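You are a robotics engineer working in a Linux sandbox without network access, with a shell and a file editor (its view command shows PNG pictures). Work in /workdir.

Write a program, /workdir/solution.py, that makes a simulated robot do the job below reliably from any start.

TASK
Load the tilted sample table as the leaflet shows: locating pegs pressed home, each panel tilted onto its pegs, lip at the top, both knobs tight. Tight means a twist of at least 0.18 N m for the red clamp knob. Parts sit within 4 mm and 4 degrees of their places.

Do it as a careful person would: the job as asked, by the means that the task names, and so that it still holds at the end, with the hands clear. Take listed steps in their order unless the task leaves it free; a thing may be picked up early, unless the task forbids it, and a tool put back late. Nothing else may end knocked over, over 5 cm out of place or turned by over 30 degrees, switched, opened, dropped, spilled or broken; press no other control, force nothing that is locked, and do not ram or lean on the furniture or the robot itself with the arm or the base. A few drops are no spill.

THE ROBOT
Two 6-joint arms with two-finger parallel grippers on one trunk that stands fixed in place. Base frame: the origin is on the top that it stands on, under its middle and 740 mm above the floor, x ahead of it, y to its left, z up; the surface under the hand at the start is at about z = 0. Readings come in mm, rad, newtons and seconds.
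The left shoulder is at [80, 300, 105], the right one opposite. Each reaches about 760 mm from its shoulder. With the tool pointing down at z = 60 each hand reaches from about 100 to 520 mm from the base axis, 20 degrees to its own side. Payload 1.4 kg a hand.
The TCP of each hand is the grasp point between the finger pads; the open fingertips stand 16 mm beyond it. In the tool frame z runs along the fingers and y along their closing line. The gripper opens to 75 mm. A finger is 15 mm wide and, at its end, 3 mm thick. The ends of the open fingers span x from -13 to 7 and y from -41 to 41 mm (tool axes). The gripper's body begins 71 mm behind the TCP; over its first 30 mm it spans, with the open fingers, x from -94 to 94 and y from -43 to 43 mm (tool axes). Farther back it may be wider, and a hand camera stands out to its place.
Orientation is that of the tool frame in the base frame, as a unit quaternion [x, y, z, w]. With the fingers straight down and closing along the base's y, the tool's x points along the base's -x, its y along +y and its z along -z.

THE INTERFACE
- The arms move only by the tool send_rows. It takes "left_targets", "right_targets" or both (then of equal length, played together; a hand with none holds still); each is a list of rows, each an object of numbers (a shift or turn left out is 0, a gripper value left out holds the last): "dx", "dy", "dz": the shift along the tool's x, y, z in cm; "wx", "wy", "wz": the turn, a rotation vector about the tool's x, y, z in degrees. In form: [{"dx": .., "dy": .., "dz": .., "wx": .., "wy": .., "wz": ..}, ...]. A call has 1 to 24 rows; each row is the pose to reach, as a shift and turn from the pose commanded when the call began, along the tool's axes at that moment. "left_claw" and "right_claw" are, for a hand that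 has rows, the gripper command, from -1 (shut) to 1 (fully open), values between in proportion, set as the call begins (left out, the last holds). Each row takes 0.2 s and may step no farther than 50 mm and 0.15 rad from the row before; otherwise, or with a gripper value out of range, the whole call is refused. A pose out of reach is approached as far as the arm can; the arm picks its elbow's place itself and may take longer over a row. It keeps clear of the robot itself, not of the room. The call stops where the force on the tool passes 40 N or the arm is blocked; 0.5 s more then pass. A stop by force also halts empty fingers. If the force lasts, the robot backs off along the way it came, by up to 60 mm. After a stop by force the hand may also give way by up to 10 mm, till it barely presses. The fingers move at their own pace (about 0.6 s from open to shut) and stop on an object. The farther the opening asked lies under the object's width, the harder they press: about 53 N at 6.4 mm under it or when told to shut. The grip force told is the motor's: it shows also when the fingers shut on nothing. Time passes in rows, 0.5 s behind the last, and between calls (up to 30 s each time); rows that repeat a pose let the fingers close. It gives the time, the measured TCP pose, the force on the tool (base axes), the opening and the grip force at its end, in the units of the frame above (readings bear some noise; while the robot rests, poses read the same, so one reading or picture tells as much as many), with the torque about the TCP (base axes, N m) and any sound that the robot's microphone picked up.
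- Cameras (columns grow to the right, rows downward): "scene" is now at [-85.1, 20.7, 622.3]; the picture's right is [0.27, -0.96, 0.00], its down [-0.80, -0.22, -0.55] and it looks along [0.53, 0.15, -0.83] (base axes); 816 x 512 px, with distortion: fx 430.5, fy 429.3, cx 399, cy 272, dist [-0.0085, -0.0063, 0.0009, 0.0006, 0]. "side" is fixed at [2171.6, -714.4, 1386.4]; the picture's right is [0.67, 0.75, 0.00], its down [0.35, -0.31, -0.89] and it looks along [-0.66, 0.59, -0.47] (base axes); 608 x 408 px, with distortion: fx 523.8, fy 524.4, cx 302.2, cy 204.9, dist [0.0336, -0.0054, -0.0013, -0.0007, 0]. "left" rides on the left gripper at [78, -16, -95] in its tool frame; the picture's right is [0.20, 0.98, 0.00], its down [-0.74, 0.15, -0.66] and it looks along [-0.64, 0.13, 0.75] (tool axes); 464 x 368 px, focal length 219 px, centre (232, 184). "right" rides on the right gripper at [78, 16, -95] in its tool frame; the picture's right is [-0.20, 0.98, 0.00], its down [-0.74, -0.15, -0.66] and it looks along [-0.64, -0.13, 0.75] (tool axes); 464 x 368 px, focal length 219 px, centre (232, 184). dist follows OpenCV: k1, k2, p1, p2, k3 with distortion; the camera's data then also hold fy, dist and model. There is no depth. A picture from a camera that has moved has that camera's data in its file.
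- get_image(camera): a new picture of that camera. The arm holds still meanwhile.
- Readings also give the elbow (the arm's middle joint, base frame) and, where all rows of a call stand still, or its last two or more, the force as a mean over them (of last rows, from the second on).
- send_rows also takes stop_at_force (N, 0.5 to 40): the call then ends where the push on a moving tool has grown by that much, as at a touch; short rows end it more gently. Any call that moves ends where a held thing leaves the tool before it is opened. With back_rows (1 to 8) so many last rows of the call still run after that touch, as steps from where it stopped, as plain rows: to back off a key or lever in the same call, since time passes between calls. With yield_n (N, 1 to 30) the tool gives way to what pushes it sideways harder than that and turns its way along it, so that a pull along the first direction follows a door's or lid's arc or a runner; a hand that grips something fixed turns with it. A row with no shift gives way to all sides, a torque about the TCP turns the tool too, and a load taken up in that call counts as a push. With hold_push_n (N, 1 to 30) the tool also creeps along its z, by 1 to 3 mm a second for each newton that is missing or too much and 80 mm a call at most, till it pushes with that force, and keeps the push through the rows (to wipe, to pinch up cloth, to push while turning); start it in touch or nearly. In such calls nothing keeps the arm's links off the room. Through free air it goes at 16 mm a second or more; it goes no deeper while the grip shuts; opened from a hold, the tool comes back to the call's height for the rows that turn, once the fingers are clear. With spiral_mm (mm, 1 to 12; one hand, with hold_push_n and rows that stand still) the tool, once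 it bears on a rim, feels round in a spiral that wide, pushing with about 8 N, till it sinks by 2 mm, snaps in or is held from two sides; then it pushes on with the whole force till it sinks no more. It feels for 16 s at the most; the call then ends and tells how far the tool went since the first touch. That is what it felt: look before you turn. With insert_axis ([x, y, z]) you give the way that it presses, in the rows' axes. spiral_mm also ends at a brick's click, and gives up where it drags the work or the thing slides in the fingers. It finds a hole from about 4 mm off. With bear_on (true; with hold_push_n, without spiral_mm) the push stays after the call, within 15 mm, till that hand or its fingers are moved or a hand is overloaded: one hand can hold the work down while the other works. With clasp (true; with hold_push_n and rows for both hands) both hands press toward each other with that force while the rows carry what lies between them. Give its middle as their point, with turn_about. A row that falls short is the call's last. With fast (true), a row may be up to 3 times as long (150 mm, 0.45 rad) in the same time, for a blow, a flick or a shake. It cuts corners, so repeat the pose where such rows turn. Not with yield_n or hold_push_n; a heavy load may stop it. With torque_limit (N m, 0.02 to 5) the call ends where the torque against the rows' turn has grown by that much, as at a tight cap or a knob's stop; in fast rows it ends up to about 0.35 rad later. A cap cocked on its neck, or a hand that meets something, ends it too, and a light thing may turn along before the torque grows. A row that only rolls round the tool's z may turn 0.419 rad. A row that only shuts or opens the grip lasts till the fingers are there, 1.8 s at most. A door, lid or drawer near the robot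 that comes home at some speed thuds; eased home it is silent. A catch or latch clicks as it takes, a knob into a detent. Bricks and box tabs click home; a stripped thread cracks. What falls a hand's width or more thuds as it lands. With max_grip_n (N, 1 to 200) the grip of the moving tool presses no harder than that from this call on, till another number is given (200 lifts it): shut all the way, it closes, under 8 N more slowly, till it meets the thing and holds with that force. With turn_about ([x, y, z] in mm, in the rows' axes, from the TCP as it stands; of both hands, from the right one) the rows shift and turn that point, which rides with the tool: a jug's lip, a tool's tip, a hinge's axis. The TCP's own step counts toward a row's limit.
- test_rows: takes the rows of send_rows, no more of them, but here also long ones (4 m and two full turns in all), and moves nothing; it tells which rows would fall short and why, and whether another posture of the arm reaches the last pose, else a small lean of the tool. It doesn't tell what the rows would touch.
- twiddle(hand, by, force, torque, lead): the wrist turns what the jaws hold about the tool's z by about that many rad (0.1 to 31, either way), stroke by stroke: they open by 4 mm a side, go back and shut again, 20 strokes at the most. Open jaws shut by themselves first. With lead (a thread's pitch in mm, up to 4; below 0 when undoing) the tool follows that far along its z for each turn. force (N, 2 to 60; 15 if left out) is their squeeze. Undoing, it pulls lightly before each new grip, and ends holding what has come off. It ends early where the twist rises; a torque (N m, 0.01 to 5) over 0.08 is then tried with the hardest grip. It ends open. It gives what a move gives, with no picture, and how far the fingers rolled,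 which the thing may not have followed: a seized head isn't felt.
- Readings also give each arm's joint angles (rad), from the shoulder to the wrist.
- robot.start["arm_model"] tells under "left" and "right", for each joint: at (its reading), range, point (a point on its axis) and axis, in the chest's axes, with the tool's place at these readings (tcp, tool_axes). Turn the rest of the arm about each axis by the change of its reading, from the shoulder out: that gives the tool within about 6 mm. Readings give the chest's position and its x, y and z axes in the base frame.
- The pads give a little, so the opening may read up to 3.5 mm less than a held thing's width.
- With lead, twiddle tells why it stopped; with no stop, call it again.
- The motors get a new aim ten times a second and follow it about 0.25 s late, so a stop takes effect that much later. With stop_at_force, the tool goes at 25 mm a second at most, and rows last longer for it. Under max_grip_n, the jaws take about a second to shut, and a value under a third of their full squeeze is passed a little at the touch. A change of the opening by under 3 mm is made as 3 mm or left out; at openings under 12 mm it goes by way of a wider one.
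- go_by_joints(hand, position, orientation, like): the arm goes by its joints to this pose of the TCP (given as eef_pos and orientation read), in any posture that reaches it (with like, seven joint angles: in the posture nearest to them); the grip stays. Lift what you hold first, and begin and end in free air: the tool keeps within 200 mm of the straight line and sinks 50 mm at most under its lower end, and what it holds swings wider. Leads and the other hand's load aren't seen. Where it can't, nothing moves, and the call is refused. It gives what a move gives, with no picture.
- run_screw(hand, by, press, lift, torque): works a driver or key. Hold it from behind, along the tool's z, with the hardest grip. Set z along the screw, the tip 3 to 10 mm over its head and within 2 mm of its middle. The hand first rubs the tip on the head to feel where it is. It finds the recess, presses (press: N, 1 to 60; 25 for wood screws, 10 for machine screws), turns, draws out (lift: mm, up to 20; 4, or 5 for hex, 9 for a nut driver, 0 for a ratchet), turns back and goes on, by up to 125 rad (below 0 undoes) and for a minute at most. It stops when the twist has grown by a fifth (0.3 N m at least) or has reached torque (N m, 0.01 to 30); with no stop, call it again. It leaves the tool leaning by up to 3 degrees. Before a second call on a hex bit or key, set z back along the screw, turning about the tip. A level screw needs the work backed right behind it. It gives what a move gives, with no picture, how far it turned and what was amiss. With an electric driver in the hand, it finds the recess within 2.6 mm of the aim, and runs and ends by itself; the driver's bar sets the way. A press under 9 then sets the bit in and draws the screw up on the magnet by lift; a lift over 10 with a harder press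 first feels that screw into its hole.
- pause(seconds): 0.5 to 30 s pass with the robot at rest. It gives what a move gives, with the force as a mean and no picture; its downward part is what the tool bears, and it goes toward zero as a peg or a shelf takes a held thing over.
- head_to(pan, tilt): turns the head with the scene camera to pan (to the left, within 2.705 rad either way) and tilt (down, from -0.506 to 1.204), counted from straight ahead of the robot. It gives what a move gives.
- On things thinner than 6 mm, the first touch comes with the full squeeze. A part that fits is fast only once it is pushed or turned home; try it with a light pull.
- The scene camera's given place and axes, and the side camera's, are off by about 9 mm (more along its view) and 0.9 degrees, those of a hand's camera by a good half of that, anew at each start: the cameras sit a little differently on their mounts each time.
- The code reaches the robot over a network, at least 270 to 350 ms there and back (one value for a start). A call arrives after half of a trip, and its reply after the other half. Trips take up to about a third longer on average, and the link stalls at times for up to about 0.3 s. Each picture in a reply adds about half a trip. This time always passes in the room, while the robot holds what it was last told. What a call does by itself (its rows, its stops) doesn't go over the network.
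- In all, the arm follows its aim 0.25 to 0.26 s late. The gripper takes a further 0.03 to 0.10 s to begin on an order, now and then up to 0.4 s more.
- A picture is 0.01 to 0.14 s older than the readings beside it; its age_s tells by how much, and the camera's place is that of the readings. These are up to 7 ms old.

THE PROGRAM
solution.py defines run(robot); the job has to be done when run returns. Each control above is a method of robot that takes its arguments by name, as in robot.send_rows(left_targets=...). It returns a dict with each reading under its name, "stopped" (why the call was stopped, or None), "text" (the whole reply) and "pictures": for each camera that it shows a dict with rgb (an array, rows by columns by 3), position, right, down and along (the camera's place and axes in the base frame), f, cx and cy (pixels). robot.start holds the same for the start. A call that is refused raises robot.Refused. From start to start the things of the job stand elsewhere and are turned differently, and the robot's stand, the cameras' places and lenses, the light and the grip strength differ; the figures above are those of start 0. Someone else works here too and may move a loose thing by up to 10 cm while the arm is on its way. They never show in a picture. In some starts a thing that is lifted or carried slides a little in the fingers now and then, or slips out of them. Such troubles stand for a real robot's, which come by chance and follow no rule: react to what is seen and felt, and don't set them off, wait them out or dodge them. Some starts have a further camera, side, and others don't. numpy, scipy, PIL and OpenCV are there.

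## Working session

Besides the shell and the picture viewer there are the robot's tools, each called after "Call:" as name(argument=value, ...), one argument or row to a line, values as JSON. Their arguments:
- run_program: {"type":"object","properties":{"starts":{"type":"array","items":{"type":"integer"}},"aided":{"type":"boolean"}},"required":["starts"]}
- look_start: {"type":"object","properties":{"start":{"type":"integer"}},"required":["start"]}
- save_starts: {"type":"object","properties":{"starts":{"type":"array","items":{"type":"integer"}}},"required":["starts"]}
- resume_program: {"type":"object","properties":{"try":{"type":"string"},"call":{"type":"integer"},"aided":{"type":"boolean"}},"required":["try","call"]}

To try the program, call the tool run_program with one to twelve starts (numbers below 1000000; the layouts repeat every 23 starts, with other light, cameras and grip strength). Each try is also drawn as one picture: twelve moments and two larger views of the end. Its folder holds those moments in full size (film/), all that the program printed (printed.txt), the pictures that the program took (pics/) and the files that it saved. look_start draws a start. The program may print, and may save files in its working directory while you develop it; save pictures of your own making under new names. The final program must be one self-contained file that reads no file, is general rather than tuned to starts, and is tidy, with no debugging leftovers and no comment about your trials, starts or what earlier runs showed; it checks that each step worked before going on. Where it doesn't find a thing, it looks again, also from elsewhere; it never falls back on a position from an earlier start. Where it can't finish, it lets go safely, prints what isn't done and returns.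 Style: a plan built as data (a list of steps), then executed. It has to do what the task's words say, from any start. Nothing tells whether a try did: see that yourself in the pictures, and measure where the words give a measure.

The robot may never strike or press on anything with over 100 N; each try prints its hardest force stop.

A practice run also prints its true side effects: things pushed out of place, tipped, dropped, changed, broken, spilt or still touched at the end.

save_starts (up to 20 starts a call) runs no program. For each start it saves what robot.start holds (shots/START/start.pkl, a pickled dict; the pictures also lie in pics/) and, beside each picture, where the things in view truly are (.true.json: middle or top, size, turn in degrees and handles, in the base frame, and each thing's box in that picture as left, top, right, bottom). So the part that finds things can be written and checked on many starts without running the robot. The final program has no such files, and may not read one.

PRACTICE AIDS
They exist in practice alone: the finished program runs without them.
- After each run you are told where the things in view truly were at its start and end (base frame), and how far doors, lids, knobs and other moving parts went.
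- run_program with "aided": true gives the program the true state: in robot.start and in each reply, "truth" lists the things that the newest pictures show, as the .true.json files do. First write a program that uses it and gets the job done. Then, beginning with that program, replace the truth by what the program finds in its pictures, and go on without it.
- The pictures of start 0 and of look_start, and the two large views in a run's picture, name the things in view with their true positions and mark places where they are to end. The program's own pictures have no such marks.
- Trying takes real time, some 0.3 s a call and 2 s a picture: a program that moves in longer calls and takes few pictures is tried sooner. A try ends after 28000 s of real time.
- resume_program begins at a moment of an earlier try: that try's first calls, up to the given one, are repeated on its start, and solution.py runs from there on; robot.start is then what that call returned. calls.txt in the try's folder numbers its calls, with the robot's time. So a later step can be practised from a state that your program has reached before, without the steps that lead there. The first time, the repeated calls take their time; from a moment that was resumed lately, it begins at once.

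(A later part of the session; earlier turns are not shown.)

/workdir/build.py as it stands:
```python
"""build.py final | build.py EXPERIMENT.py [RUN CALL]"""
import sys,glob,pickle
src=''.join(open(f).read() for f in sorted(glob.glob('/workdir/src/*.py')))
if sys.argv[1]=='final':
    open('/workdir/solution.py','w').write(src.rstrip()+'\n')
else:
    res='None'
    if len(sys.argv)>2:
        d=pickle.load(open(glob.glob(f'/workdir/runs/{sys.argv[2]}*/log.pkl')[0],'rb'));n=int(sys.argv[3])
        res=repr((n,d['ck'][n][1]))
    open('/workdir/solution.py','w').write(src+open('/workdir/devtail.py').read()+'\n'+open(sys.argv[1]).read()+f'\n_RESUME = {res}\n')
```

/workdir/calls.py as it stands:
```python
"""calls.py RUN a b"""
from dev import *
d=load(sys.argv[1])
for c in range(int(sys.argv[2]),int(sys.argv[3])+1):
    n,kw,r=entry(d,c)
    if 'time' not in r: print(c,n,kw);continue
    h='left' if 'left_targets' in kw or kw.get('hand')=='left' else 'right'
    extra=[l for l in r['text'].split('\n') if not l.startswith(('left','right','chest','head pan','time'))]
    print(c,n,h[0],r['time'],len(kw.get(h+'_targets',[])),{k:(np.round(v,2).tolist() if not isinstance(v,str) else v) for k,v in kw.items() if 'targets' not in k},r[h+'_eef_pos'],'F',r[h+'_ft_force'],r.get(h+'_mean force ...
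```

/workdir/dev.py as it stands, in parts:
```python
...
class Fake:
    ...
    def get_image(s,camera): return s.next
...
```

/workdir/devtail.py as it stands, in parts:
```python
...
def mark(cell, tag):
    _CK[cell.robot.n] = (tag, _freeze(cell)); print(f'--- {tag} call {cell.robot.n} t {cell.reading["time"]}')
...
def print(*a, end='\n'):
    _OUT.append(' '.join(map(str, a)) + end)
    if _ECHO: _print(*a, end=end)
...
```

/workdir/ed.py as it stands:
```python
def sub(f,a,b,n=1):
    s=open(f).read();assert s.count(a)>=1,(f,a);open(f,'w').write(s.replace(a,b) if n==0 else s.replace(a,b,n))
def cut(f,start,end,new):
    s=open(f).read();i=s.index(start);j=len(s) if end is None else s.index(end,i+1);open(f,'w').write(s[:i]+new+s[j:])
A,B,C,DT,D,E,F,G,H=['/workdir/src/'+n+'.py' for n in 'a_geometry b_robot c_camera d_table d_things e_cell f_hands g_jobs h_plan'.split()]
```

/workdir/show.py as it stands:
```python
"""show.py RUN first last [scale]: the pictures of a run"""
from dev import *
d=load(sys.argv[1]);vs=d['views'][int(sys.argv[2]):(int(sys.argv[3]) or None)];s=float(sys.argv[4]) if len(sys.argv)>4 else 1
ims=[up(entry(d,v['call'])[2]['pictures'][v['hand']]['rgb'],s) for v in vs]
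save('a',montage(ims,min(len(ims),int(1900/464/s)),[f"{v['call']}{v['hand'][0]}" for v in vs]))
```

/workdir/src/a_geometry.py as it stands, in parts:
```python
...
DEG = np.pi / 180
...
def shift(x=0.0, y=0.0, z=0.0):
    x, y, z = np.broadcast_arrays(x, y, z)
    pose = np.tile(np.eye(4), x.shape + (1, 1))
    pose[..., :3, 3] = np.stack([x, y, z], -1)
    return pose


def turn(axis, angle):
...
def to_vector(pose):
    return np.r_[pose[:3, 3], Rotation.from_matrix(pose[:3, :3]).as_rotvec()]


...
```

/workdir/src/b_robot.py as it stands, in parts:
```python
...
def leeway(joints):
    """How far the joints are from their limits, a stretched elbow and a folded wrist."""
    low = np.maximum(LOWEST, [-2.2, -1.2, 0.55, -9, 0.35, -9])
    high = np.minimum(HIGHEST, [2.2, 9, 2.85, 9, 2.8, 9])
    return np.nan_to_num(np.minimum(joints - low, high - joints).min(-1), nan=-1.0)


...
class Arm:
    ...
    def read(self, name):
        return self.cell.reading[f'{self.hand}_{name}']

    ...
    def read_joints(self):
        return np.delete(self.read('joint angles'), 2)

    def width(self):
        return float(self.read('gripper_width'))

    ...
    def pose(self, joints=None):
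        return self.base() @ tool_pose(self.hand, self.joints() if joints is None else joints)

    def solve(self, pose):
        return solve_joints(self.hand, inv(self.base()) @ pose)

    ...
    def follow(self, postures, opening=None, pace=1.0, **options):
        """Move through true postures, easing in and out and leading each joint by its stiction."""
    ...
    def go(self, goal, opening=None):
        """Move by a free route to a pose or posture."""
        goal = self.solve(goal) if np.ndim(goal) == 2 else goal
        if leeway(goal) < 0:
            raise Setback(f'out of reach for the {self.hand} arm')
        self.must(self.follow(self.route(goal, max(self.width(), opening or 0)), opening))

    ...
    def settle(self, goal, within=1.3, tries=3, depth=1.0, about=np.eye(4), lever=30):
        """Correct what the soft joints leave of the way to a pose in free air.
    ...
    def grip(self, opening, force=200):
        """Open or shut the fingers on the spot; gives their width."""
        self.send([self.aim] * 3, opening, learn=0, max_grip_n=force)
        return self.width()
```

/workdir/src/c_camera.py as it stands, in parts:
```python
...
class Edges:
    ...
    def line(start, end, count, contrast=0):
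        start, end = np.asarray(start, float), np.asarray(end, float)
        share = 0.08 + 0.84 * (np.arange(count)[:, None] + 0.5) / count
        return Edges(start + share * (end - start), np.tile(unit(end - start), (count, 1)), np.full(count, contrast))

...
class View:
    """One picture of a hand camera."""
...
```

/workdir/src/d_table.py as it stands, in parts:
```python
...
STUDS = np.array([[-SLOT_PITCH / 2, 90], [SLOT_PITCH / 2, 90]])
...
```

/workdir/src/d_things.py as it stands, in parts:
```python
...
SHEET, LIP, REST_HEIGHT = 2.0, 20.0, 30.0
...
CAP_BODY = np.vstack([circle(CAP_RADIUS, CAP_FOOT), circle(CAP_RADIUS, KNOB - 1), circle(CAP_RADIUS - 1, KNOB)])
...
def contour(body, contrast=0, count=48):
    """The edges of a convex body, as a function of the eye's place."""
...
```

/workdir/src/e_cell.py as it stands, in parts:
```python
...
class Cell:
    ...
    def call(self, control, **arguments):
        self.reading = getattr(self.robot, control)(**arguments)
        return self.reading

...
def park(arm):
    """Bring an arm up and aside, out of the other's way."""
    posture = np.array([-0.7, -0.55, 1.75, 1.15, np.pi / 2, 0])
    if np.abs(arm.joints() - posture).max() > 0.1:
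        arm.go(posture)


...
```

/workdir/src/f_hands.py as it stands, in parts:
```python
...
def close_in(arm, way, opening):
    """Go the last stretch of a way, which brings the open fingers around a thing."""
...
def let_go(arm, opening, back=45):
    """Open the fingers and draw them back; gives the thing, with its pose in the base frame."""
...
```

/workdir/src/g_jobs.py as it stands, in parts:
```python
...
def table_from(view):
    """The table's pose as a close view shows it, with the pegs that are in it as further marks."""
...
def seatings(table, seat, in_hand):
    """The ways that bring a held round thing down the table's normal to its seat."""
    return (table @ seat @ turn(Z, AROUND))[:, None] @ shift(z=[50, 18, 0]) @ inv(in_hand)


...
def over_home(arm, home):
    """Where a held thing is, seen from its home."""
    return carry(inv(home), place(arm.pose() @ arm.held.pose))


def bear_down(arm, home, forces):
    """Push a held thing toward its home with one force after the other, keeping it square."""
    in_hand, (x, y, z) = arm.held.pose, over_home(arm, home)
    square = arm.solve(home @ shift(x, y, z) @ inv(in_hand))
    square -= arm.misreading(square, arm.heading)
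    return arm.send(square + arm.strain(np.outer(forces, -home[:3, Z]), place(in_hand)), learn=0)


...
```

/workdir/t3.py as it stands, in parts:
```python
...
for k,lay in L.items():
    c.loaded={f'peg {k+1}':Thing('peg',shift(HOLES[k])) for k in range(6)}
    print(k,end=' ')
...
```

```bash
cd /workdir && python3 show.py 31 0 0 2 && cat runs/031*/printed.txt | tail -30 && python3 calls.py 31 353 385 | cut -c1-200
```

```text
[ 0.3 -0.5  7.2] [ 0.4 -1.5  5.3] None 30.2
(7, 0) [ 1.7 -0.3  7.2] [ 0.8 -1.1  5.9] None 30.2
(0, -7) [ 0.2 -0.6  7.3] [ 0.7 -1.3  5.7] None 30.2
(0, 7) [ 0.7 -0.7  7.4] [ 0.6 -1.8  5.3] None 30.2
(0, 0) [-0.  -0.8  7.2] [ 0.1 -1.4  5.4] None 30.2
(0, 0) [ 0.6 -0.5  6.4] [ 0.6 -1.   6. ] None 30.2

calls 407 pictures 1 cpu 0.3
353 send_rows r 689.8 4 {} [363.1, 138.3, 169.9] F [-0.7, 2.0, 3.3]  w 30.2 []
354 send_rows r 692.0 7 {} [371.7, 137.1, 159.5] F [-2.1, 0.2, 3.7]  w 30.2 []
355 send_rows r 693.4 3 {} [372.6, 136.6, 158.7] F [-3.5, 4.6, 7.6]  w 30.2 []
356 send_rows r 694.8 3 {} [360.9, 140.4, 161.3] F [-0.2, -3.9, -4.7]  w 30.2 []
357 send_rows r 696.8 6 {} [367.9, 138.9, 157.6] F [-2.4, 5.7, 5.1]  w 30.2 []
358 send_rows r 698.1 3 {} [368.8, 138.6, 156.7] F [-6.3, -0.6, 4.7]  w 30.2 []
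359 send_rows r 699.6 3 {} [359.9, 139.4, 167.4] F [-1.1, -4.5, -4.6]  w 30.2 []
360 send_rows r 701.9 7 {} [371.8, 138.4, 161.8] F [-0.5, 8.4, 7.5]  w 30.2 []
361 send_rows r 703.4 3 {} [373.0, 137.6, 161.0] F [-8.4, -3.2, 3.6]  w 30.2 []
362 send_rows r 704.8 3 {} [361.9, 139.4, 164.9] F [-0.2, -2.4, -2.4]  w 30.2 []
363 send_rows r 706.8 6 {} [371.5, 137.4, 159.6] F [-1.9, 2.5, 5.1]  w 30.2 []
364 send_rows r 708.2 3 {} [372.4, 136.6, 158.6] F [-4.4, 4.7, 8.3]  w 30.2 []
365 send_rows r 709.6 3 {} [360.5, 142.6, 166.2] F [-0.9, -5.0, -3.8]  w 30.2 []
366 send_rows r 711.7 6 {} [369.5, 140.2, 159.6] F [-2.1, 3.1, 3.0]  w 30.2 []
367 send_rows r 713.1 3 {} [370.1, 140.0, 158.7] F [-7.2, -7.1, 2.0]  w 30.2 []
368 send_rows r 714.5 3 {} [362.1, 140.2, 166.5] F [1.2, -2.2, -3.6]  w 30.2 []
369 send_rows r 716.6 6 {} [372.3, 138.3, 162.7] F [-0.4, 7.8, 6.0]  w 30.2 []
370 send_rows r 718.0 3 {} [372.9, 137.8, 161.4] F [-7.4, -6.3, 1.3]  w 30.2 []
371 send_rows r 719.4 3 {} [360.1, 139.7, 167.7] F [-1.6, -9.6, -5.5]  w 30.2 []
372 send_rows r 721.6 7 {} [371.3, 137.4, 159.8] F [-0.1, 5.0, 7.8]  w 30.2 []
373 send_rows r 723.1 3 {} [372.4, 136.5, 159.3] F [-2.7, 7.9, 10.2]  w 30.2 []
374 send_rows r 724.5 3 {} [368.6, 139.1, 161.2] F [0.1, -11.0, -7.1]  w 30.2 []
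375 send_rows r 726.2 4 {} [371.3, 137.1, 160.0] F [-4.4, -4.8, -2.6]  w 30.2 []
376 send_rows r 727.6 3 {} [372.5, 136.5, 159.2] F [-5.1, 4.4, 7.4]  w 30.2 []
377 send_rows r 729.0 3 {} [368.4, 139.0, 161.4] F [5.9, 5.0, -0.9]  w 30.2 []
378 send_rows r 730.8 5 {} [371.5, 137.1, 160.2] F [1.4, 8.0, 5.7]  w 30.2 []
379 send_rows r 732.2 3 {} [372.7, 136.6, 158.8] F [-8.3, -5.0, 2.4]  w 30.2 []
380 send_rows r 733.6 3 {} [368.9, 138.6, 162.0] F [4.8, 7.8, -0.4]  w 30.2 []
381 send_rows r 735.3 4 {} [371.9, 136.5, 160.2] F [-1.6, 3.8, 3.0]  w 30.2 []
382 send_rows r 736.7 3 {} [372.5, 136.4, 158.9] F [-7.9, -7.4, 2.7]  w 30.2 []
383 send_rows r 738.0 3 {} [368.0, 139.3, 161.0] F [1.7, -9.2, -5.7]  w 30.2 []
384 send_rows r 739.9 5 {} [371.2, 137.4, 159.9] F [-0.4, 5.0, 6.6]  w 30.2 []
385 send_rows r 741.5 3 {} [372.3, 136.2, 158.9] F [-5.7, 1.4, 5.0]  w 30.2 []
```

View /workdir/v/a.png

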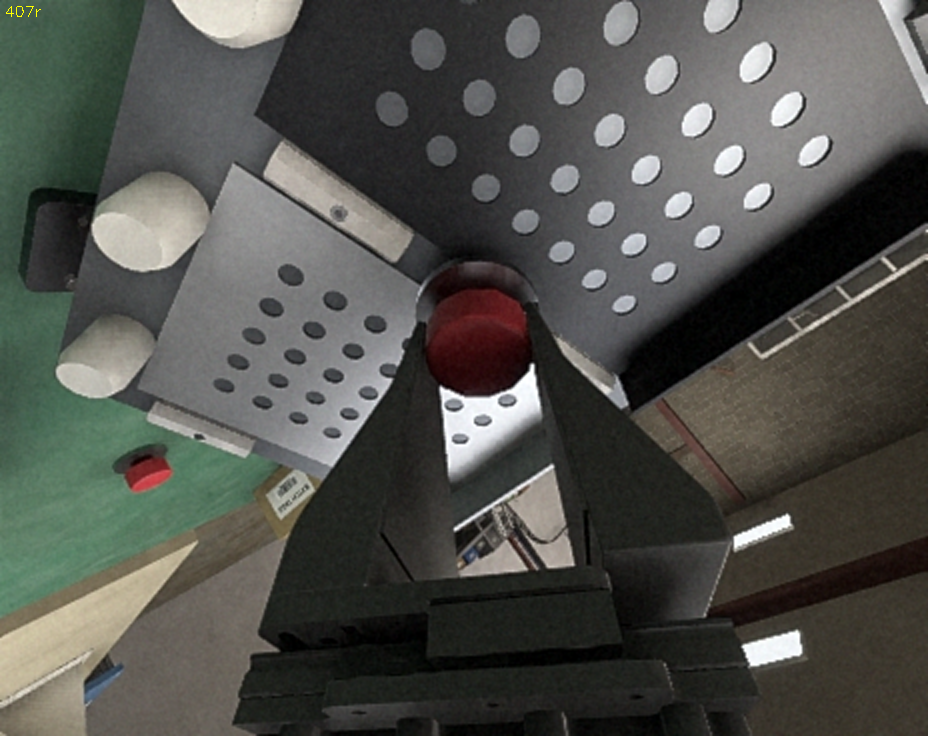

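```bash
cd /workdir && python3 - <<'E'
from ed import *
sub('build.py',"res=repr((n,d['ck'][n][1]))","res=repr((n,d['ck'][n][1] if n in d['ck'] else d['end']))")
E
cat > exp/e8.py <<'E'
_TAIL = 2500
def experiment(cell):
    arm = cell.right; home = cell.home
    def extra(r): return [l for l in r['text'].split('\n') if not l.startswith(('left','right','chest','head pan','time'))]
    print(arm.read_joints(), over_home(arm, home))
    for k in range(4):
        r = cell.call('twiddle', hand='right', by=12, force=15, torque=0.25, lead=1.25)
        print(r['time'], r['stopped'], extra(r), arm.read_joints(), over_home(arm, home), arm.width(), arm.read('moment'), arm.read('ft_force'))
        if k == 0: print([key for key in r if not key.startswith(('left','right'))])
        View(arm)
        if r['stopped']: break
E
python3 build.py exp/e8.py 031 407
```

```text
(no output)
```

Call:
resume_program(
  try="031_start0",
  call=407,
)

```text
start 0: the program ran to its end; ended at 793 s after 2 calls; force stops 0; side effects: tt knob1 is still touched; picture: runs/032_start0/film.png
truly, at the start (base frame, mm): silver sample panel middle [152.0, 460.0, 41.0], turned -122.0 degrees; gold sample panel middle [440.0, 510.0, 41.0], turned -112.0 degrees; black sample panel middle [523.0, -87.0, 41.0], turned -61.0 degrees; white locating peg middle [220.0, 33.0, 10.0], turned -3.0 degrees; white locating peg middle [277.0, 3.0, 10.0], turned -16.0 degrees; white locating peg middle [238.0, -120.0, 25.0], turned -90.0 degrees; white locating peg middle [292.0, -120.0, 25.0], turned -90.0 degrees; white locating peg middle [277.0, -253.0, 10.0], turned 42.0 degrees; white locating peg middle [292.0, -172.0, 25.0], turned -90.0 degrees; red clamp knob middle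 [417.0, -219.0, 13.0], turned -47.0 degrees; red clamp knob middle [435.0, -332.0, 13.0], turned -76.0 degrees; peg block middle [265.0, -120.0, 10.0], turned -90.0 degrees; panel rest middle [152.0, 460.0, 15.0], turned -122.0 degrees; panel rest middle [523.0, -87.0, 15.0], turned -61.0 degrees; panel rest middle [440.0, 510.0, 15.0], turned -112.0 degrees; batch tag carton middle [700.0, -435.0, 45.0], turned -101.0 degrees
truly, at the end (base frame, mm): silver sample panel middle [382.0, 74.0, 133.0], turned -90.0 degrees; gold sample panel middle [382.0, 324.0, 133.0], turned -90.0 degrees; black sample panel middle [382.0, 199.0, 133.0], turned -90.0 degrees; white locating peg middle [328.0, 295.0, 67.0], turned -70.0 degrees; white locating peg middle [328.0, 231.0, 67.0], turned -90.0 degrees; white locating peg middle [329.0, 105.0, 67.0], turned -97.0 degrees; white locating peg middle [329.0, 169.0, 67.0], turned -69.0 degrees; white locating peg middle [328.0, 357.0, 67.0], turned -45.0 degrees; white locating peg middle [329.0, 43.0, 67.0], turned -68.0 degrees; red clamp knob middle [417.0, -219.0, 13.0], turned -47.0 degrees; red clamp knob middle [377.0, 137.0, 144.0], turned -14.0 degrees; panel rest middle [152.0, 460.0, 15.0], turned -122.0 degrees; panel rest middle [523.0, -87.0, 15.0], turned -61.0 degrees; peg block middle [265.0, -120.0, 10.0], turned -90.0 degrees; panel rest middle [441.0, 509.0, 15.0], turned -112.0 degrees
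[1.1  0.64 1.01 1.03 2.31 1.68] [ 0.59 -1.02  5.96]
792.8 the arm has no room for the strokes ['fingers rolled: 0.035', 'strokes: 2', 'stopped: the arm has no room for the strokes'] [1.1  0.65 1.04 1.04 2.35 2.05] [-0.21 -0.61 -5.72] 39.1 [-0.17, 0.07, -0.12] [4.2, 8.5, 3.1]
['stopped', 'text', 'time', 'chest position', 'chest axes', 'head pan, tilt', 'fingers rolled', 'strokes', 'pictures']

calls 409 pictures 1 cpu 0.0
```

```bash
cd /workdir && cat > exp/e8.py <<'E'
_TAIL = 2500
def experiment(cell):
    arm = cell.right; home = cell.home
    def extra(r): return [l for l in r['text'].split('\n') if not l.startswith(('left','right','chest','head pan','time'))]
    bear_down(arm, home, [4, 0, 0])
    print(arm.read_joints(), over_home(arm, home))
    arm.grip(46)
    print(arm.read_joints(), over_home(arm, home))
    for a in np.arange(0, 360, 30):
        print(a, arm.solve(home @ shift(z=6) @ turn(Z, a * DEG) @ inv(arm.held.pose)).round(2))
    goal = home @ shift(0.4, -0.8, 6) @ turn(Z, 100 * DEG) @ inv(arm.held.pose)
    arm.line(goal); arm.settle(goal)
    print(arm.read_joints(), over_home(arm, home))
    mark(cell, 'rolled')
    for k in range(2):
        r = cell.call('twiddle', hand='right', by=12, force=15, torque=0.25, lead=1.25)
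        print(r['time'], extra(r), arm.read_joints(), over_home(arm, home), arm.width(), arm.read('moment'), arm.read('ft_force'))
        View(arm)
        if r['stopped']: break
E
python3 build.py exp/e8.py 031 407
```

```text
(no output)
```

Call:
resume_program(
  try="031_start0",
  call=407,
)

```text
start 0: the program ran to its end; ended at 778 s after 2 calls; force stops 0; side effects: none; picture: runs/033_start0/film.png
truly, at the start (base frame, mm): silver sample panel middle [152.0, 460.0, 41.0], turned -122.0 degrees; gold sample panel middle [440.0, 510.0, 41.0], turned -112.0 degrees; black sample panel middle [523.0, -87.0, 41.0], turned -61.0 degrees; white locating peg middle [220.0, 33.0, 10.0], turned -3.0 degrees; white locating peg middle [277.0, 3.0, 10.0], turned -16.0 degrees; white locating peg middle [238.0, -120.0, 25.0], turned -90.0 degrees; white locating peg middle [292.0, -120.0, 25.0], turned -90.0 degrees; white locating peg middle [277.0, -253.0, 10.0], turned 42.0 degrees; white locating peg middle [292.0, -172.0, 25.0], turned -90.0 degrees; red clamp knob middle [417.0, -219.0, 13.0], turned -47.0 degrees; red clamp knob middle [435.0, -332.0, 13.0], turned -76.0 degrees; peg block middle [265.0, -120.0, 10.0], turned -90.0 degrees; panel rest middle [152.0, 460.0, 15.0], turned -122.0 degrees; panel rest middle [523.0, -87.0, 15.0], turned -61.0 degrees; panel rest middle [440.0, 510.0, 15.0], turned -112.0 degrees; batch tag carton middle [700.0, -435.0, 45.0], turned -101.0 degrees
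truly, at the end (base frame, mm): silver sample panel middle [382.0, 74.0, 133.0], turned -90.0 degrees; gold sample panel middle [382.0, 324.0, 133.0], turned -90.0 degrees; black sample panel middle [382.0, 199.0, 133.0], turned -90.0 degrees; white locating peg middle [328.0, 295.0, 67.0], turned -70.0 degrees; white locating peg middle [328.0, 231.0, 67.0], turned -90.0 degrees; white locating peg middle [329.0, 105.0, 67.0], turned -97.0 degrees; white locating peg middle [329.0, 169.0, 67.0], turned -69.0 degrees; white locating peg middle [328.0, 357.0, 67.0], turned -45.0 degrees; white locating peg middle [329.0, 43.0, 67.0], turned -68.0 degrees; red clamp knob middle [417.0, -219.0, 13.0], turned -47.0 degrees; red clamp knob middle [377.0, 137.0, 144.0], turned -11.0 degrees; panel rest middle [152.0, 460.0, 15.0], turned -122.0 degrees; panel rest middle [523.0, -87.0, 15.0], turned -61.0 degrees; peg block middle [265.0, -120.0, 10.0], turned -90.0 degrees; panel rest middle [441.0, 509.0, 15.0], turned -112.0 degrees
[1.1  0.63 1.01 1.03 2.3  1.68] [ 2.53 -0.65  6.16]
[1.1  0.63 1.01 1.02 2.3  1.68] [1.72 0.28 5.24]
0 [1.1  0.65 1.01 1.03 2.28 1.63]
30 [1.1  0.78 0.76 1.15 2.28 1.11]
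60 [1.12 1.01 0.35 1.36 2.29 0.61]
90 [1.15  nan  nan  nan 2.29 0.12]
120 [ 1.18   nan   nan   nan  2.3  -0.36]
150 [ 1.21  1.    0.52  1.27  2.31 -0.85]
180 [ 1.23  0.85  0.84  1.11  2.31 -1.35]
210 [ 1.22  0.73  1.07  1.    2.31 -1.87]
240 [ 1.21  0.63  1.23  0.93  2.31 -2.42]
270 [ 1.17  0.56  1.31  0.89  2.3  -2.98]
300 [1.14 0.54 1.3  0.9  2.29 2.73]
330 [1.11 0.57 1.19 0.95 2.28 2.17]
Traceback (most recent call last):
  File "solution.py", line 1745, in run
    experiment(cell)
    ~~~~~~~~~~^^^^^^
  File "solution.py", line 1765, in experiment
    arm.line(goal); arm.settle(goal)
    ~~~~~~~~^^^^^^
  File "solution.py", line 407, in line
    raise Setback(f'out of reach for the {self.hand} arm')
<run_path>.Setback: out of reach for the right arm


calls 409 pictures 0 cpu 0.0
```

```bash
cd /workdir && cat > exp/e8.py <<'E'
_TAIL = 2500
def experiment(cell):
    arm = cell.right; home = cell.home
    def extra(r): return [l for l in r['text'].split('\n') if not l.startswith(('left','right','chest','head pan','time'))]
    in_hand = arm.held.pose
    knob = let_go(arm, 50)
    park(arm)
    arm = cell.left
    seat = shift(*STUDS[1], SHEET + 6)
    ways = seatings(cell.table(), seat, in_hand)
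    J = arm.solve(ways[:, 2]); print(np.c_[J, leeway(J)][::3].round(2))
    best = np.nanargmin(np.abs(J[:, 5]))
    arm.go(ways[best, 0], 75)
    view = View(arm)
    table = table_from(view)
    fit = view.fit(contour(CAP_BODY, -1), table @ seat, [3, 3, 3, 1e-3, 1e-3, 1e-3], (8, 6, 4, 3, 2), image=view.rgb[..., 0] - view.rgb[..., 1])
    print(fit.agreeing, fit.share, to_vector(inv(table @ seat) @ fit.pose))
    home = cell.home = table @ shift(*STUDS[1], SHEET)
    close_in(arm, seatings(table, seat, in_hand)[best], 44)
    knob.pose = in_hand; arm.held = knob
    print(arm.read_joints(), over_home(arm, home))
    mark(cell, 'around')
    for k in range(2):
        r = cell.call('twiddle', hand='left', by=12, force=15, torque=0.25, lead=1.25)
        print(r['time'], extra(r), arm.read_joints(), over_home(arm, home), arm.width(), arm.read('moment'), arm.read('ft_force'))
        View(arm)
        if r['stopped']: break
E
python3 build.py exp/e8.py 033 409
```

```text
(no output)
```

Call:
resume_program(
  try="033_start0",
  call=409,
)

```text
start 0: the program ran to its end; ended at 848 s after 9 calls; force stops 0; side effects: none; picture: runs/034_start0/film.png
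truly, at the start (base frame, mm): silver sample panel middle [152.0, 460.0, 41.0], turned -122.0 degrees; gold sample panel middle [440.0, 510.0, 41.0], turned -112.0 degrees; black sample panel middle [523.0, -87.0, 41.0], turned -61.0 degrees; white locating peg middle [220.0, 33.0, 10.0], turned -3.0 degrees; white locating peg middle [277.0, 3.0, 10.0], turned -16.0 degrees; white locating peg middle [238.0, -120.0, 25.0], turned -90.0 degrees; white locating peg middle [292.0, -120.0, 25.0], turned -90.0 degrees; white locating peg middle [277.0, -253.0, 10.0], turned 42.0 degrees; white locating peg middle [292.0, -172.0, 25.0], turned -90.0 degrees; red clamp knob middle [417.0, -219.0, 13.0], turned -47.0 degrees; red clamp knob middle [435.0, -332.0, 13.0], turned -76.0 degrees; peg block middle [265.0, -120.0, 10.0], turned -90.0 degrees; panel rest middle [152.0, 460.0, 15.0], turned -122.0 degrees; panel rest middle [523.0, -87.0, 15.0], turned -61.0 degrees; panel rest middle [440.0, 510.0, 15.0], turned -112.0 degrees; batch tag carton middle [700.0, -435.0, 45.0], turned -101.0 degrees
truly, at the end (base frame, mm): silver sample panel middle [382.0, 74.0, 133.0], turned -90.0 degrees; gold sample panel middle [382.0, 324.0, 133.0], turned -90.0 degrees; black sample panel middle [382.0, 199.0, 133.0], turned -90.0 degrees; white locating peg middle [328.0, 231.0, 67.0], turned -90.0 degrees; white locating peg middle [329.0, 105.0, 67.0], turned -97.0 degrees; white locating peg middle [329.0, 169.0, 67.0], turned -69.0 degrees; white locating peg middle [329.0, 43.0, 67.0], turned -68.0 degrees; red clamp knob middle [417.0, -219.0, 13.0], turned -47.0 degrees; red clamp knob middle [377.0, 137.0, 144.0], turned -101.0 degrees; peg block middle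 [265.0, -120.0, 10.0], turned -90.0 degrees; panel rest middle [523.0, -87.0, 15.0], turned -61.0 degrees; panel rest middle [152.0, 460.0, 15.0], turned -122.0 degrees; panel rest middle [441.0, 509.0, 15.0], turned -112.0 degrees
[[ 0.82 -0.13  2.12  0.52  2.12 -0.94  0.68]
 [ 0.77 -0.12  2.06  0.55  2.1  -0.47  0.7 ]
 [ 0.7  -0.14  2.04  0.57  2.06 -0.    0.74]
 [ 0.63 -0.19  2.06  0.56  2.02  0.46  0.78]
 [ 0.58 -0.25  2.13  0.54  1.99  0.94  0.72]
 [ 0.55 -0.31  2.22  0.51  1.97  1.44  0.62]
 [ 0.56 -0.37  2.31  0.48  1.97  1.97  0.09]
 [ 0.61 -0.39  2.38  0.45  2.01  2.55 -0.49]
 [ 0.7  -0.37  2.41  0.44  2.06 -3.14 -1.08]
 [ 0.78 -0.31  2.38  0.44  2.1  -2.54 -0.48]
 [ 0.83 -0.24  2.31  0.46  2.13 -1.97  0.09]
 [ 0.84 -0.17  2.21  0.49  2.14 -1.44  0.62]]
table 55 0.79 [-0.1  1.8 -0.4] 10 1.0 [ 0.46  0.    0.17 -0.    0.    0.  ]
[ 0.69 -0.15  2.03  0.56  2.02 -0.02] [0.12 0.25 5.01]
--- around call 416 t 794.1
847.2 ['fingers rolled: 1.745', 'strokes: 2', 'stopped: the grip shut on nothing'] [ 0.91 -0.33  2.3   0.58  2.14 -2.05] [ 5.16 -6.4  34.61] 0.0 [0.03, 0.01, -0.02] [-0.8, -0.2, 1.2]

calls 418 pictures 2 cpu 0.2
```

View /workdir/runs/034_start0/film.png

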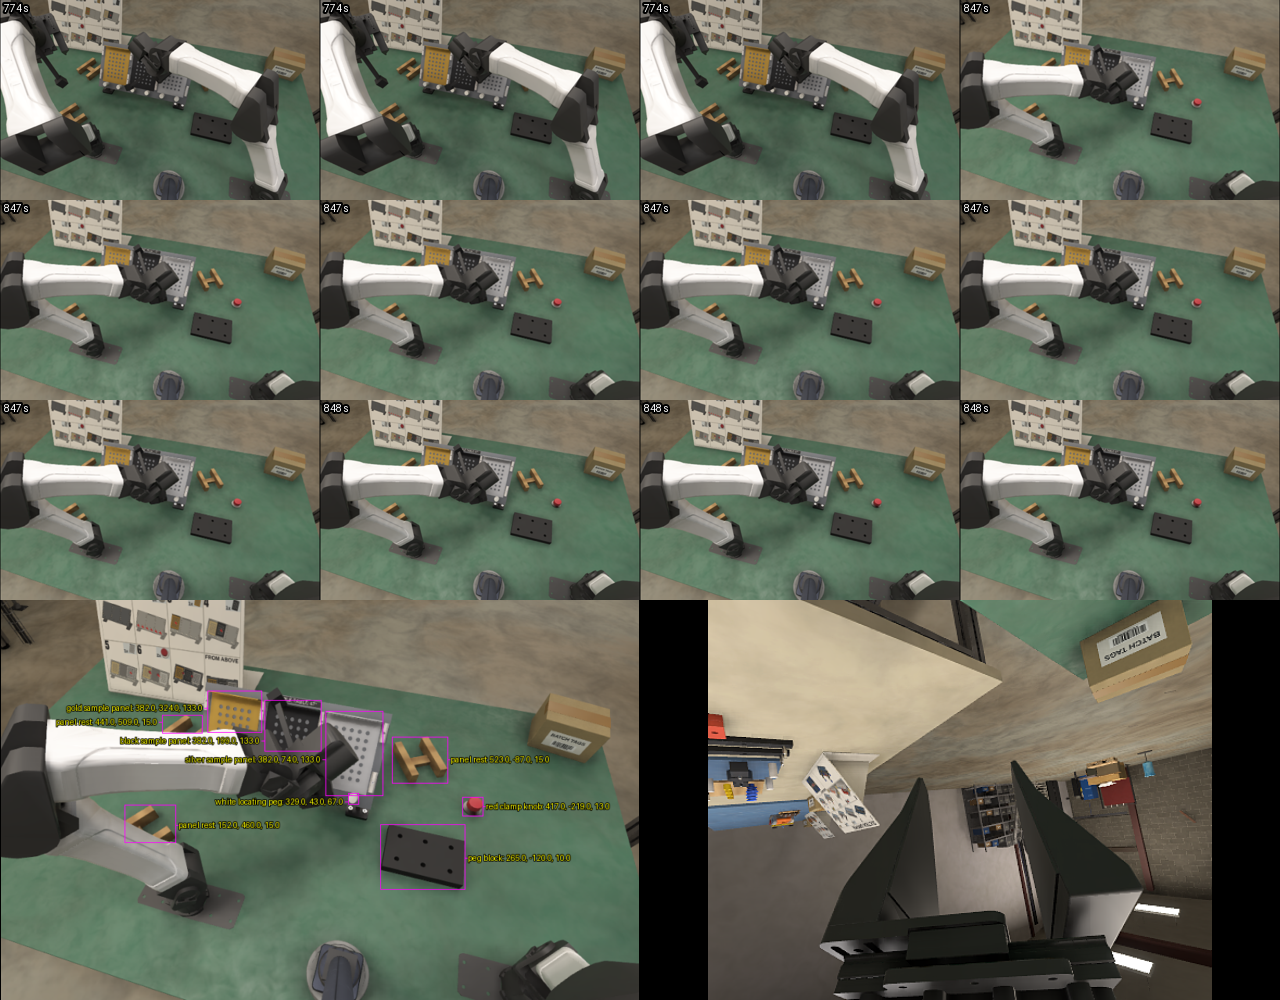

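```bash
cd /workdir && python3 calls.py 34 410 418 | cut -c1-260; python3 show.py 34 0 0 1.5; cat runs/034*/calls.txt | tail -12 | cut -c1-300
```

```text
410 send_rows r 779.4 3 {'max_grip_n': 200, 'right_claw': 0.33} [372.3, 138.2, 159.8] F [0.1, 2.9, 1.7] [0.76, 2.5, 1.0] w 50.2 []
411 send_rows r 781.2 5 {} [336.9, 140.2, 191.7] F [2.0, 1.0, -1.6]  w 50.2 []
412 send_rows r 786.8 23 {} [233.4, -446.9, 277.4] F [4.5, 1.7, 5.4]  w 50.2 []
413 send_rows l 790.4 13 {'left_claw': 1.0} [328.7, 135.1, 182.2] F [1.4, 0.3, 3.9]  w 75.1 []
414 get_image {'camera': 'left'}
415 send_rows l 792.5 4 {'left_claw': 0.17} [356.3, 137.1, 164.0] F [-1.2, -1.1, 2.7]  w 44.1 []
416 send_rows l 794.1 4 {} [371.1, 136.8, 151.0] F [-0.5, -1.3, 1.8]  w 44.1 []
417 twiddle l 847.2 0 {'hand': 'left', 'by': 12, 'force': 15, 'torque': 0.25, 'lead': 1.25} [346.1, 133.0, 165.6] F [-0.8, -0.2, 1.2] [-1.23, 0.32, 1.1] w 0.0 ['fingers rolled: 1.745', 'strokes: 2', 'stopped: the grip shut on nothing']
418 get_image {'camera': 'left'}
407 774.8 s get_image
408 776.4 s send_rows
409 777.9 s send_rows
410 779.4 s send_rows
411 781.2 s send_rows
412 786.8 s send_rows
413 790.4 s send_rows
414 790.7 s get_image
415 792.5 s send_rows
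416 794.1 s send_rows
417 847.2 s twiddle
418 847.6 s get_image
```

```bash
cd /workdir && cat > exp/e9.py <<'E'
_TAIL = 3500
def experiment(cell):
    arm = cell.left; home = cell.home; in_hand = arm.held.pose
    base = arm.pose() @ in_hand
    r0 = to_vector(inv(home) @ base)
    home = home @ turn(Z, np.arctan2(*(inv(home) @ base)[1::-1, X]))
    at = lambda a, z: home @ shift(0, 0, z) @ turn(Z, a) @ inv(in_hand)
    def roll(): return np.arctan2(*(inv(home) @ arm.pose() @ in_hand)[1::-1, X])
    def twist(r): return float(np.dot(r['left_moment'], arm.pose()[:3, Z]))
    z = 5.5
    for k in range(7):
        arm.follow(arm.solve(np.array([at(a, z) for a in np.linspace(roll(), 1.3, 12)[1:]])), 42)
        arm.settle(at(1.3, z))
        w = arm.grip(0, 15)
        print(k, 'w', w, over_home(arm, home).round(1), end=' ')
        for goal in (0.45, -0.45, -1.3):
            r = arm.follow(arm.solve(np.array([at(a, z) for a in np.linspace(roll(), goal, 8)[1:]])), learn=0)
            print('|', round((roll() - goal) * 1000), round(twist(r), 2), arm.width(), over_home(arm, home).round(1), r.get('heard', ''), end=' ')
        arm.grip(42)
        v = cell.robot.get_image(camera='left')
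        print([(t['centre'], t['yaw']) for t in v.get('truth', []) if 'knob' in t['name'] and t['centre'][2] > 50])
    mark(cell, 'strokes')
E
python3 build.py exp/e9.py 034 416
```

```text
(no output)
```

Call:
resume_program(
  try="034_start0",
  call=416,
  aided=true,
)

```text
start 0: the program ran to its end; ended at 940 s after 58 calls; force stops 0; side effects: none; picture: runs/035_start0/film.png
truly, at the start (base frame, mm): silver sample panel middle [152.0, 460.0, 41.0], turned -122.0 degrees; gold sample panel middle [440.0, 510.0, 41.0], turned -112.0 degrees; black sample panel middle [523.0, -87.0, 41.0], turned -61.0 degrees; white locating peg middle [220.0, 33.0, 10.0], turned -3.0 degrees; white locating peg middle [277.0, 3.0, 10.0], turned -16.0 degrees; white locating peg middle [238.0, -120.0, 25.0], turned -90.0 degrees; white locating peg middle [292.0, -120.0, 25.0], turned -90.0 degrees; white locating peg middle [277.0, -253.0, 10.0], turned 42.0 degrees; white locating peg middle [292.0, -172.0, 25.0], turned -90.0 degrees; red clamp knob middle [417.0, -219.0, 13.0], turned -47.0 degrees; red clamp knob middle [435.0, -332.0, 13.0], turned -76.0 degrees; peg block middle [265.0, -120.0, 10.0], turned -90.0 degrees; panel rest middle [152.0, 460.0, 15.0], turned -122.0 degrees; panel rest middle [523.0, -87.0, 15.0], turned -61.0 degrees; panel rest middle [440.0, 510.0, 15.0], turned -112.0 degrees; batch tag carton middle [700.0, -435.0, 45.0], turned -101.0 degrees
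truly, at the end (base frame, mm): silver sample panel middle [382.0, 74.0, 133.0], turned -90.0 degrees; gold sample panel middle [382.0, 324.0, 133.0], turned -90.0 degrees; black sample panel middle [382.0, 199.0, 133.0], turned -90.0 degrees; white locating peg middle [328.0, 295.0, 67.0], turned -70.0 degrees; white locating peg middle [328.0, 231.0, 67.0], turned -90.0 degrees; white locating peg middle [329.0, 105.0, 67.0], turned -97.0 degrees; white locating peg middle [329.0, 169.0, 67.0], turned -69.0 degrees; white locating peg middle [328.0, 357.0, 67.0], turned -45.0 degrees; white locating peg middle [329.0, 43.0, 67.0], turned -68.0 degrees; red clamp knob middle [417.0, -219.0, 13.0], turned -47.0 degrees; red clamp knob middle [380.0, 137.0, 142.0], turned 44.0 degrees; panel rest middle [523.0, -87.0, 15.0], turned -61.0 degrees; peg block middle [265.0, -120.0, 10.0], turned -90.0 degrees; panel rest middle [441.0, 509.0, 15.0], turned -112.0 degrees; panel rest middle [152.0, 460.0, 15.0], turned -122.0 degrees
0 w 31.0 [-0.7 -0.3  5. ] | 8 -0.09 31.0 [-0.7 -0.5  4.9]  | 3 -0.04 31.0 [0.2 0.1 4.8]  | 5 -0.08 31.0 [ 1.6 -0.4  5.3]  [([378.0, 137.0, 144.0], -146.0)]
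1 w 30.7 [-0.3 -0.7  5.6] | 2 -0.09 30.7 [-0.8 -0.1  5.2]  | 7 -0.06 30.7 [-0.1  0.   5.2]  | 7 -0.05 30.7 [ 1.3 -0.3  5.4]  [([378.0, 137.0, 144.0], 65.0)]
2 w 30.7 [0.  0.1 5.9] | 6 -0.07 30.7 [0.2 0.1 5.4]  | 9 -0.1 30.7 [ 0.8 -0.6  5.4]  | 4 -0.08 30.7 [ 1.8 -1.4  6.1]  [([378.0, 137.0, 143.0], -92.0)]
3 w 30.7 [-0.9  0.3  6.2] | -1 -0.14 30.7 [-0.  -0.2  6.3]  | 3 -0.03 30.7 [ 0.4 -0.1  6.2]  | 9 -0.08 30.7 [ 1.9 -0.8  6.7]  [([379.0, 137.0, 143.0], 110.0)]
4 w 30.7 [-0.2  0.5  5.4] | 9 -0.12 30.7 [0.4 0.2 5. ]  | 10 -0.06 30.7 [ 0.5 -0.9  4.9]  | 12 -0.09 30.7 [ 1.8 -1.1  5. ]  [([379.0, 137.0, 143.0], -40.0)]
5 w 30.7 [-0.2 -0.2  5.8] | 8 -0.03 30.7 [-0.4 -0.   5.2]  | 10 -0.05 30.7 [ 0.4 -0.7  5.2]  | 13 -0.07 30.7 [ 1.7 -0.6  5.2]  [([379.0, 137.0, 142.0], -177.0)]
6 w 30.7 [-0.1  0.6  5.8] | 6 -0.09 30.7 [0.7 0.5 5.6]  | 10 -0.1 30.7 [ 1.1 -0.4  5.2]  | 7 -0.16 30.7 [ 1.7 -1.6  5.6]  [([380.0, 137.0, 142.0], 44.0)]
--- strokes call 474 t 939.4

calls 474 pictures 0 cpu 0.4
```

```bash
cd /workdir && python3 - <<'E'
s=open('exp/e9.py').read()
s=s.replace("home = home @ turn(Z, np.arctan2(*(inv(home) @ base)[1::-1, X]))","home = home @ turn(Z, 1.3 + np.arctan2(*(inv(home) @ base)[1::-1, X]))").replace('z = 5.5','z = 2.0').replace('range(7)','range(6)')
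s=s.replace("        arm.grip(42)\n","        arm.grip(42); mark(cell, 'k')\n")
open('exp/e9b.py','w').write(s)
E
python3 build.py exp/e9b.py 035 474
```

```text
(no output)
```

Call:
resume_program(
  try="035_start0",
  call=474,
  aided=true,
)

```text
start 0: the program ran to its end; ended at 1064 s after 48 calls; force stops 0; side effects: none; picture: runs/036_start0/film.png
truly, at the start (base frame, mm): silver sample panel middle [152.0, 460.0, 41.0], turned -122.0 degrees; gold sample panel middle [440.0, 510.0, 41.0], turned -112.0 degrees; black sample panel middle [523.0, -87.0, 41.0], turned -61.0 degrees; white locating peg middle [220.0, 33.0, 10.0], turned -3.0 degrees; white locating peg middle [277.0, 3.0, 10.0], turned -16.0 degrees; white locating peg middle [238.0, -120.0, 25.0], turned -90.0 degrees; white locating peg middle [292.0, -120.0, 25.0], turned -90.0 degrees; white locating peg middle [277.0, -253.0, 10.0], turned 42.0 degrees; white locating peg middle [292.0, -172.0, 25.0], turned -90.0 degrees; red clamp knob middle [417.0, -219.0, 13.0], turned -47.0 degrees; red clamp knob middle [435.0, -332.0, 13.0], turned -76.0 degrees; peg block middle [265.0, -120.0, 10.0], turned -90.0 degrees; panel rest middle [152.0, 460.0, 15.0], turned -122.0 degrees; panel rest middle [523.0, -87.0, 15.0], turned -61.0 degrees; panel rest middle [440.0, 510.0, 15.0], turned -112.0 degrees; batch tag carton middle [700.0, -435.0, 45.0], turned -101.0 degrees
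truly, at the end (base frame, mm): silver sample panel middle [382.0, 74.0, 133.0], turned -90.0 degrees; gold sample panel middle [382.0, 324.0, 133.0], turned -90.0 degrees; black sample panel middle [382.0, 199.0, 133.0], turned -90.0 degrees; white locating peg middle [328.0, 295.0, 67.0], turned -70.0 degrees; white locating peg middle [328.0, 231.0, 67.0], turned -90.0 degrees; white locating peg middle [329.0, 105.0, 67.0], turned -97.0 degrees; white locating peg middle [329.0, 169.0, 67.0], turned -69.0 degrees; white locating peg middle [328.0, 357.0, 67.0], turned -45.0 degrees; white locating peg middle [329.0, 43.0, 67.0], turned -68.0 degrees; red clamp knob middle [417.0, -219.0, 13.0], turned -47.0 degrees; red clamp knob middle [382.0, 137.0, 140.0], turned -126.0 degrees; panel rest middle [523.0, -87.0, 15.0], turned -61.0 degrees; peg block middle [265.0, -120.0, 10.0], turned -90.0 degrees; panel rest middle [441.0, 509.0, 15.0], turned -112.0 degrees; panel rest middle [152.0, 460.0, 15.0], turned -122.0 degrees
0 w 30.7 [-0.2  0.4  1.9] | 6 -0.17 30.7 [-0.  -0.2  1.5]  | 8 -0.14 30.7 [ 0.1 -0.6  1.4]  | 11 -0.09 30.7 [ 2.  -1.   1.9]  --- k call 481 t 960.5
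[([380.0, 137.0, 142.0], -108.0)]
1 w 30.7 [-0.3 -0.2  2.1] | 9 -0.09 30.7 [-0.1 -0.2  2.1]  | 4 -0.04 30.7 [ 0.2 -0.6  1.7]  | 7 -0.04 30.7 [ 1.4 -0.5  1.8]  --- k call 489 t 981.6
[([381.0, 137.0, 141.0], 94.0)]
2 w 30.7 [-1.   0.8  2.1] | 1 -0.17 30.7 [-0.9  0.   2.3]  | 0 -0.04 30.7 [-0.1 -0.3  2.3]  | 8 -0.08 30.7 [ 1.4 -0.2  2.4]  --- k call 497 t 1001.8
[([381.0, 137.0, 141.0], -62.0)]
3 w 30.7 [-0.8 -0.1  2.2] | -1 -0.06 30.7 [-1.4  0.2  1.7]  | 2 -0.04 30.7 [0.1 0.2 2.3]  | 6 -0.13 30.7 [ 1.9 -0.1  2.7]  --- k call 505 t 1022.3
[([381.0, 137.0, 140.0], 151.0)]
4 w 30.7 [-0.6 -0.3  2.3] | 5 -0.03 30.7 [-0.2 -0.2  2. ]  | 4 -0.2 30.7 [0.  0.2 1.9]  | 7 -0.05 30.7 [ 1.2 -1.   2.3]  --- k call 513 t 1043.2
[([382.0, 137.0, 140.0], 16.0)]
5 w 30.7 [-0.7 -0.5  1.4] | 4 0.01 30.7 [-0.7 -0.2  1.1]  | 5 -0.09 30.7 [-0.2  0.   0.6]  | 6 -0.18 30.7 [1.4 0.  1. ]  --- k call 521 t 1063.7
[([382.0, 137.0, 140.0], -126.0)]
--- strokes call 522 t 1063.7

calls 522 pictures 0 cpu 0.4
```

```bash
cd /workdir && sed -i 's/z = 2.0/z = 0.5/; s/range(6)/range(4)/; s/for goal in (0.45, -0.45, -1.3)/for goal in (0.9, 0.45, 0, -0.45, -0.9, -1.3)/; s/, over_home(arm, home).round(1), r.get/, r.get/' exp/e9b.py && python3 build.py exp/e9b.py 036 522
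```

```text
(no output)
```

Call:
resume_program(
  try="036_start0",
  call=522,
  aided=true,
)

```text
start 0: the program ran to its end; ended at 1164 s after 45 calls; force stops 0; side effects: none; picture: runs/037_start0/film.png
truly, at the start (base frame, mm): silver sample panel middle [152.0, 460.0, 41.0], turned -122.0 degrees; gold sample panel middle [440.0, 510.0, 41.0], turned -112.0 degrees; black sample panel middle [523.0, -87.0, 41.0], turned -61.0 degrees; white locating peg middle [220.0, 33.0, 10.0], turned -3.0 degrees; white locating peg middle [277.0, 3.0, 10.0], turned -16.0 degrees; white locating peg middle [238.0, -120.0, 25.0], turned -90.0 degrees; white locating peg middle [292.0, -120.0, 25.0], turned -90.0 degrees; white locating peg middle [277.0, -253.0, 10.0], turned 42.0 degrees; white locating peg middle [292.0, -172.0, 25.0], turned -90.0 degrees; red clamp knob middle [417.0, -219.0, 13.0], turned -47.0 degrees; red clamp knob middle [435.0, -332.0, 13.0], turned -76.0 degrees; peg block middle [265.0, -120.0, 10.0], turned -90.0 degrees; panel rest middle [152.0, 460.0, 15.0], turned -122.0 degrees; panel rest middle [523.0, -87.0, 15.0], turned -61.0 degrees; panel rest middle [440.0, 510.0, 15.0], turned -112.0 degrees; batch tag carton middle [700.0, -435.0, 45.0], turned -101.0 degrees
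truly, at the end (base frame, mm): silver sample panel middle [382.0, 74.0, 133.0], turned -90.0 degrees; gold sample panel middle [382.0, 324.0, 133.0], turned -90.0 degrees; black sample panel middle [382.0, 199.0, 133.0], turned -90.0 degrees; white locating peg middle [328.0, 295.0, 67.0], turned -70.0 degrees; white locating peg middle [328.0, 231.0, 67.0], turned -90.0 degrees; white locating peg middle [329.0, 105.0, 67.0], turned -97.0 degrees; white locating peg middle [329.0, 169.0, 67.0], turned -69.0 degrees; white locating peg middle [328.0, 357.0, 67.0], turned -45.0 degrees; white locating peg middle [329.0, 43.0, 67.0], turned -68.0 degrees; red clamp knob middle [417.0, -219.0, 13.0], turned -47.0 degrees; red clamp knob middle [383.0, 137.0, 139.0], turned -24.0 degrees; panel rest middle [523.0, -87.0, 15.0], turned -61.0 degrees; peg block middle [265.0, -120.0, 10.0], turned -90.0 degrees; panel rest middle [441.0, 509.0, 15.0], turned -112.0 degrees; panel rest middle [152.0, 460.0, 15.0], turned -122.0 degrees
0 w 30.7 [-0.2  0.4  0.2] | 7 -0.16 30.7  | 14 -0.06 30.7  | 16 -0.06 30.7  | 3 -0.07 30.7  | 5 -0.06 30.7  | 7 -0.09 30.7  --- k call 533 t 1090.0
[([383.0, 137.0, 139.0], 79.0)]
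1 w 30.7 [-0.  -0.3  0.2] | 8 -0.04 30.7  | 4 -0.08 30.7  | 12 -0.1 30.7  | 35 -0.24 30.7  | 35 -0.26 30.7  | 37 -0.41 30.7  --- k call 544 t 1114.1
[([383.0, 137.0, 139.0], -21.0)]
2 w 30.7 [-1.2  0.3  0.3] | 31 -0.34 30.7  | 34 -0.26 30.7  | 36 -0.28 30.7  | 37 -0.27 30.7  | 42 -0.35 30.7  | 46 -0.33 30.7  --- k call 555 t 1138.5
[([383.0, 137.0, 139.0], -23.0)]
3 w 30.7 [-0.7  0.3 -0.1] | 32 -0.35 30.7  | 36 -0.34 30.7  | 37 -0.32 30.7  | 43 -0.23 30.7  | 35 -0.25 30.7  | 40 -0.41 30.7  --- k call 566 t 1163.0
[([383.0, 137.0, 139.0], -24.0)]
--- strokes call 567 t 1163.0

calls 567 pictures 0 cpu 0.3
```

```bash
cd /workdir && sed -i 's/for k in range(4)/for k in (20, 25, 32, 42, 200)/; s/arm.grip(0, 15)/arm.grip(0, k), arm.read("finger_force")/; s/for goal in (0.9, 0.45, 0, -0.45, -0.9, -1.3)/for goal in (1.1, 0.9, 0.6, 0.3)/; s/turn(Z, 1.3 + np/turn(Z, 1.26 + np/' exp/e9b.py && python3 build.py exp/e9b.py 037 567
```

```text
(no output)
```

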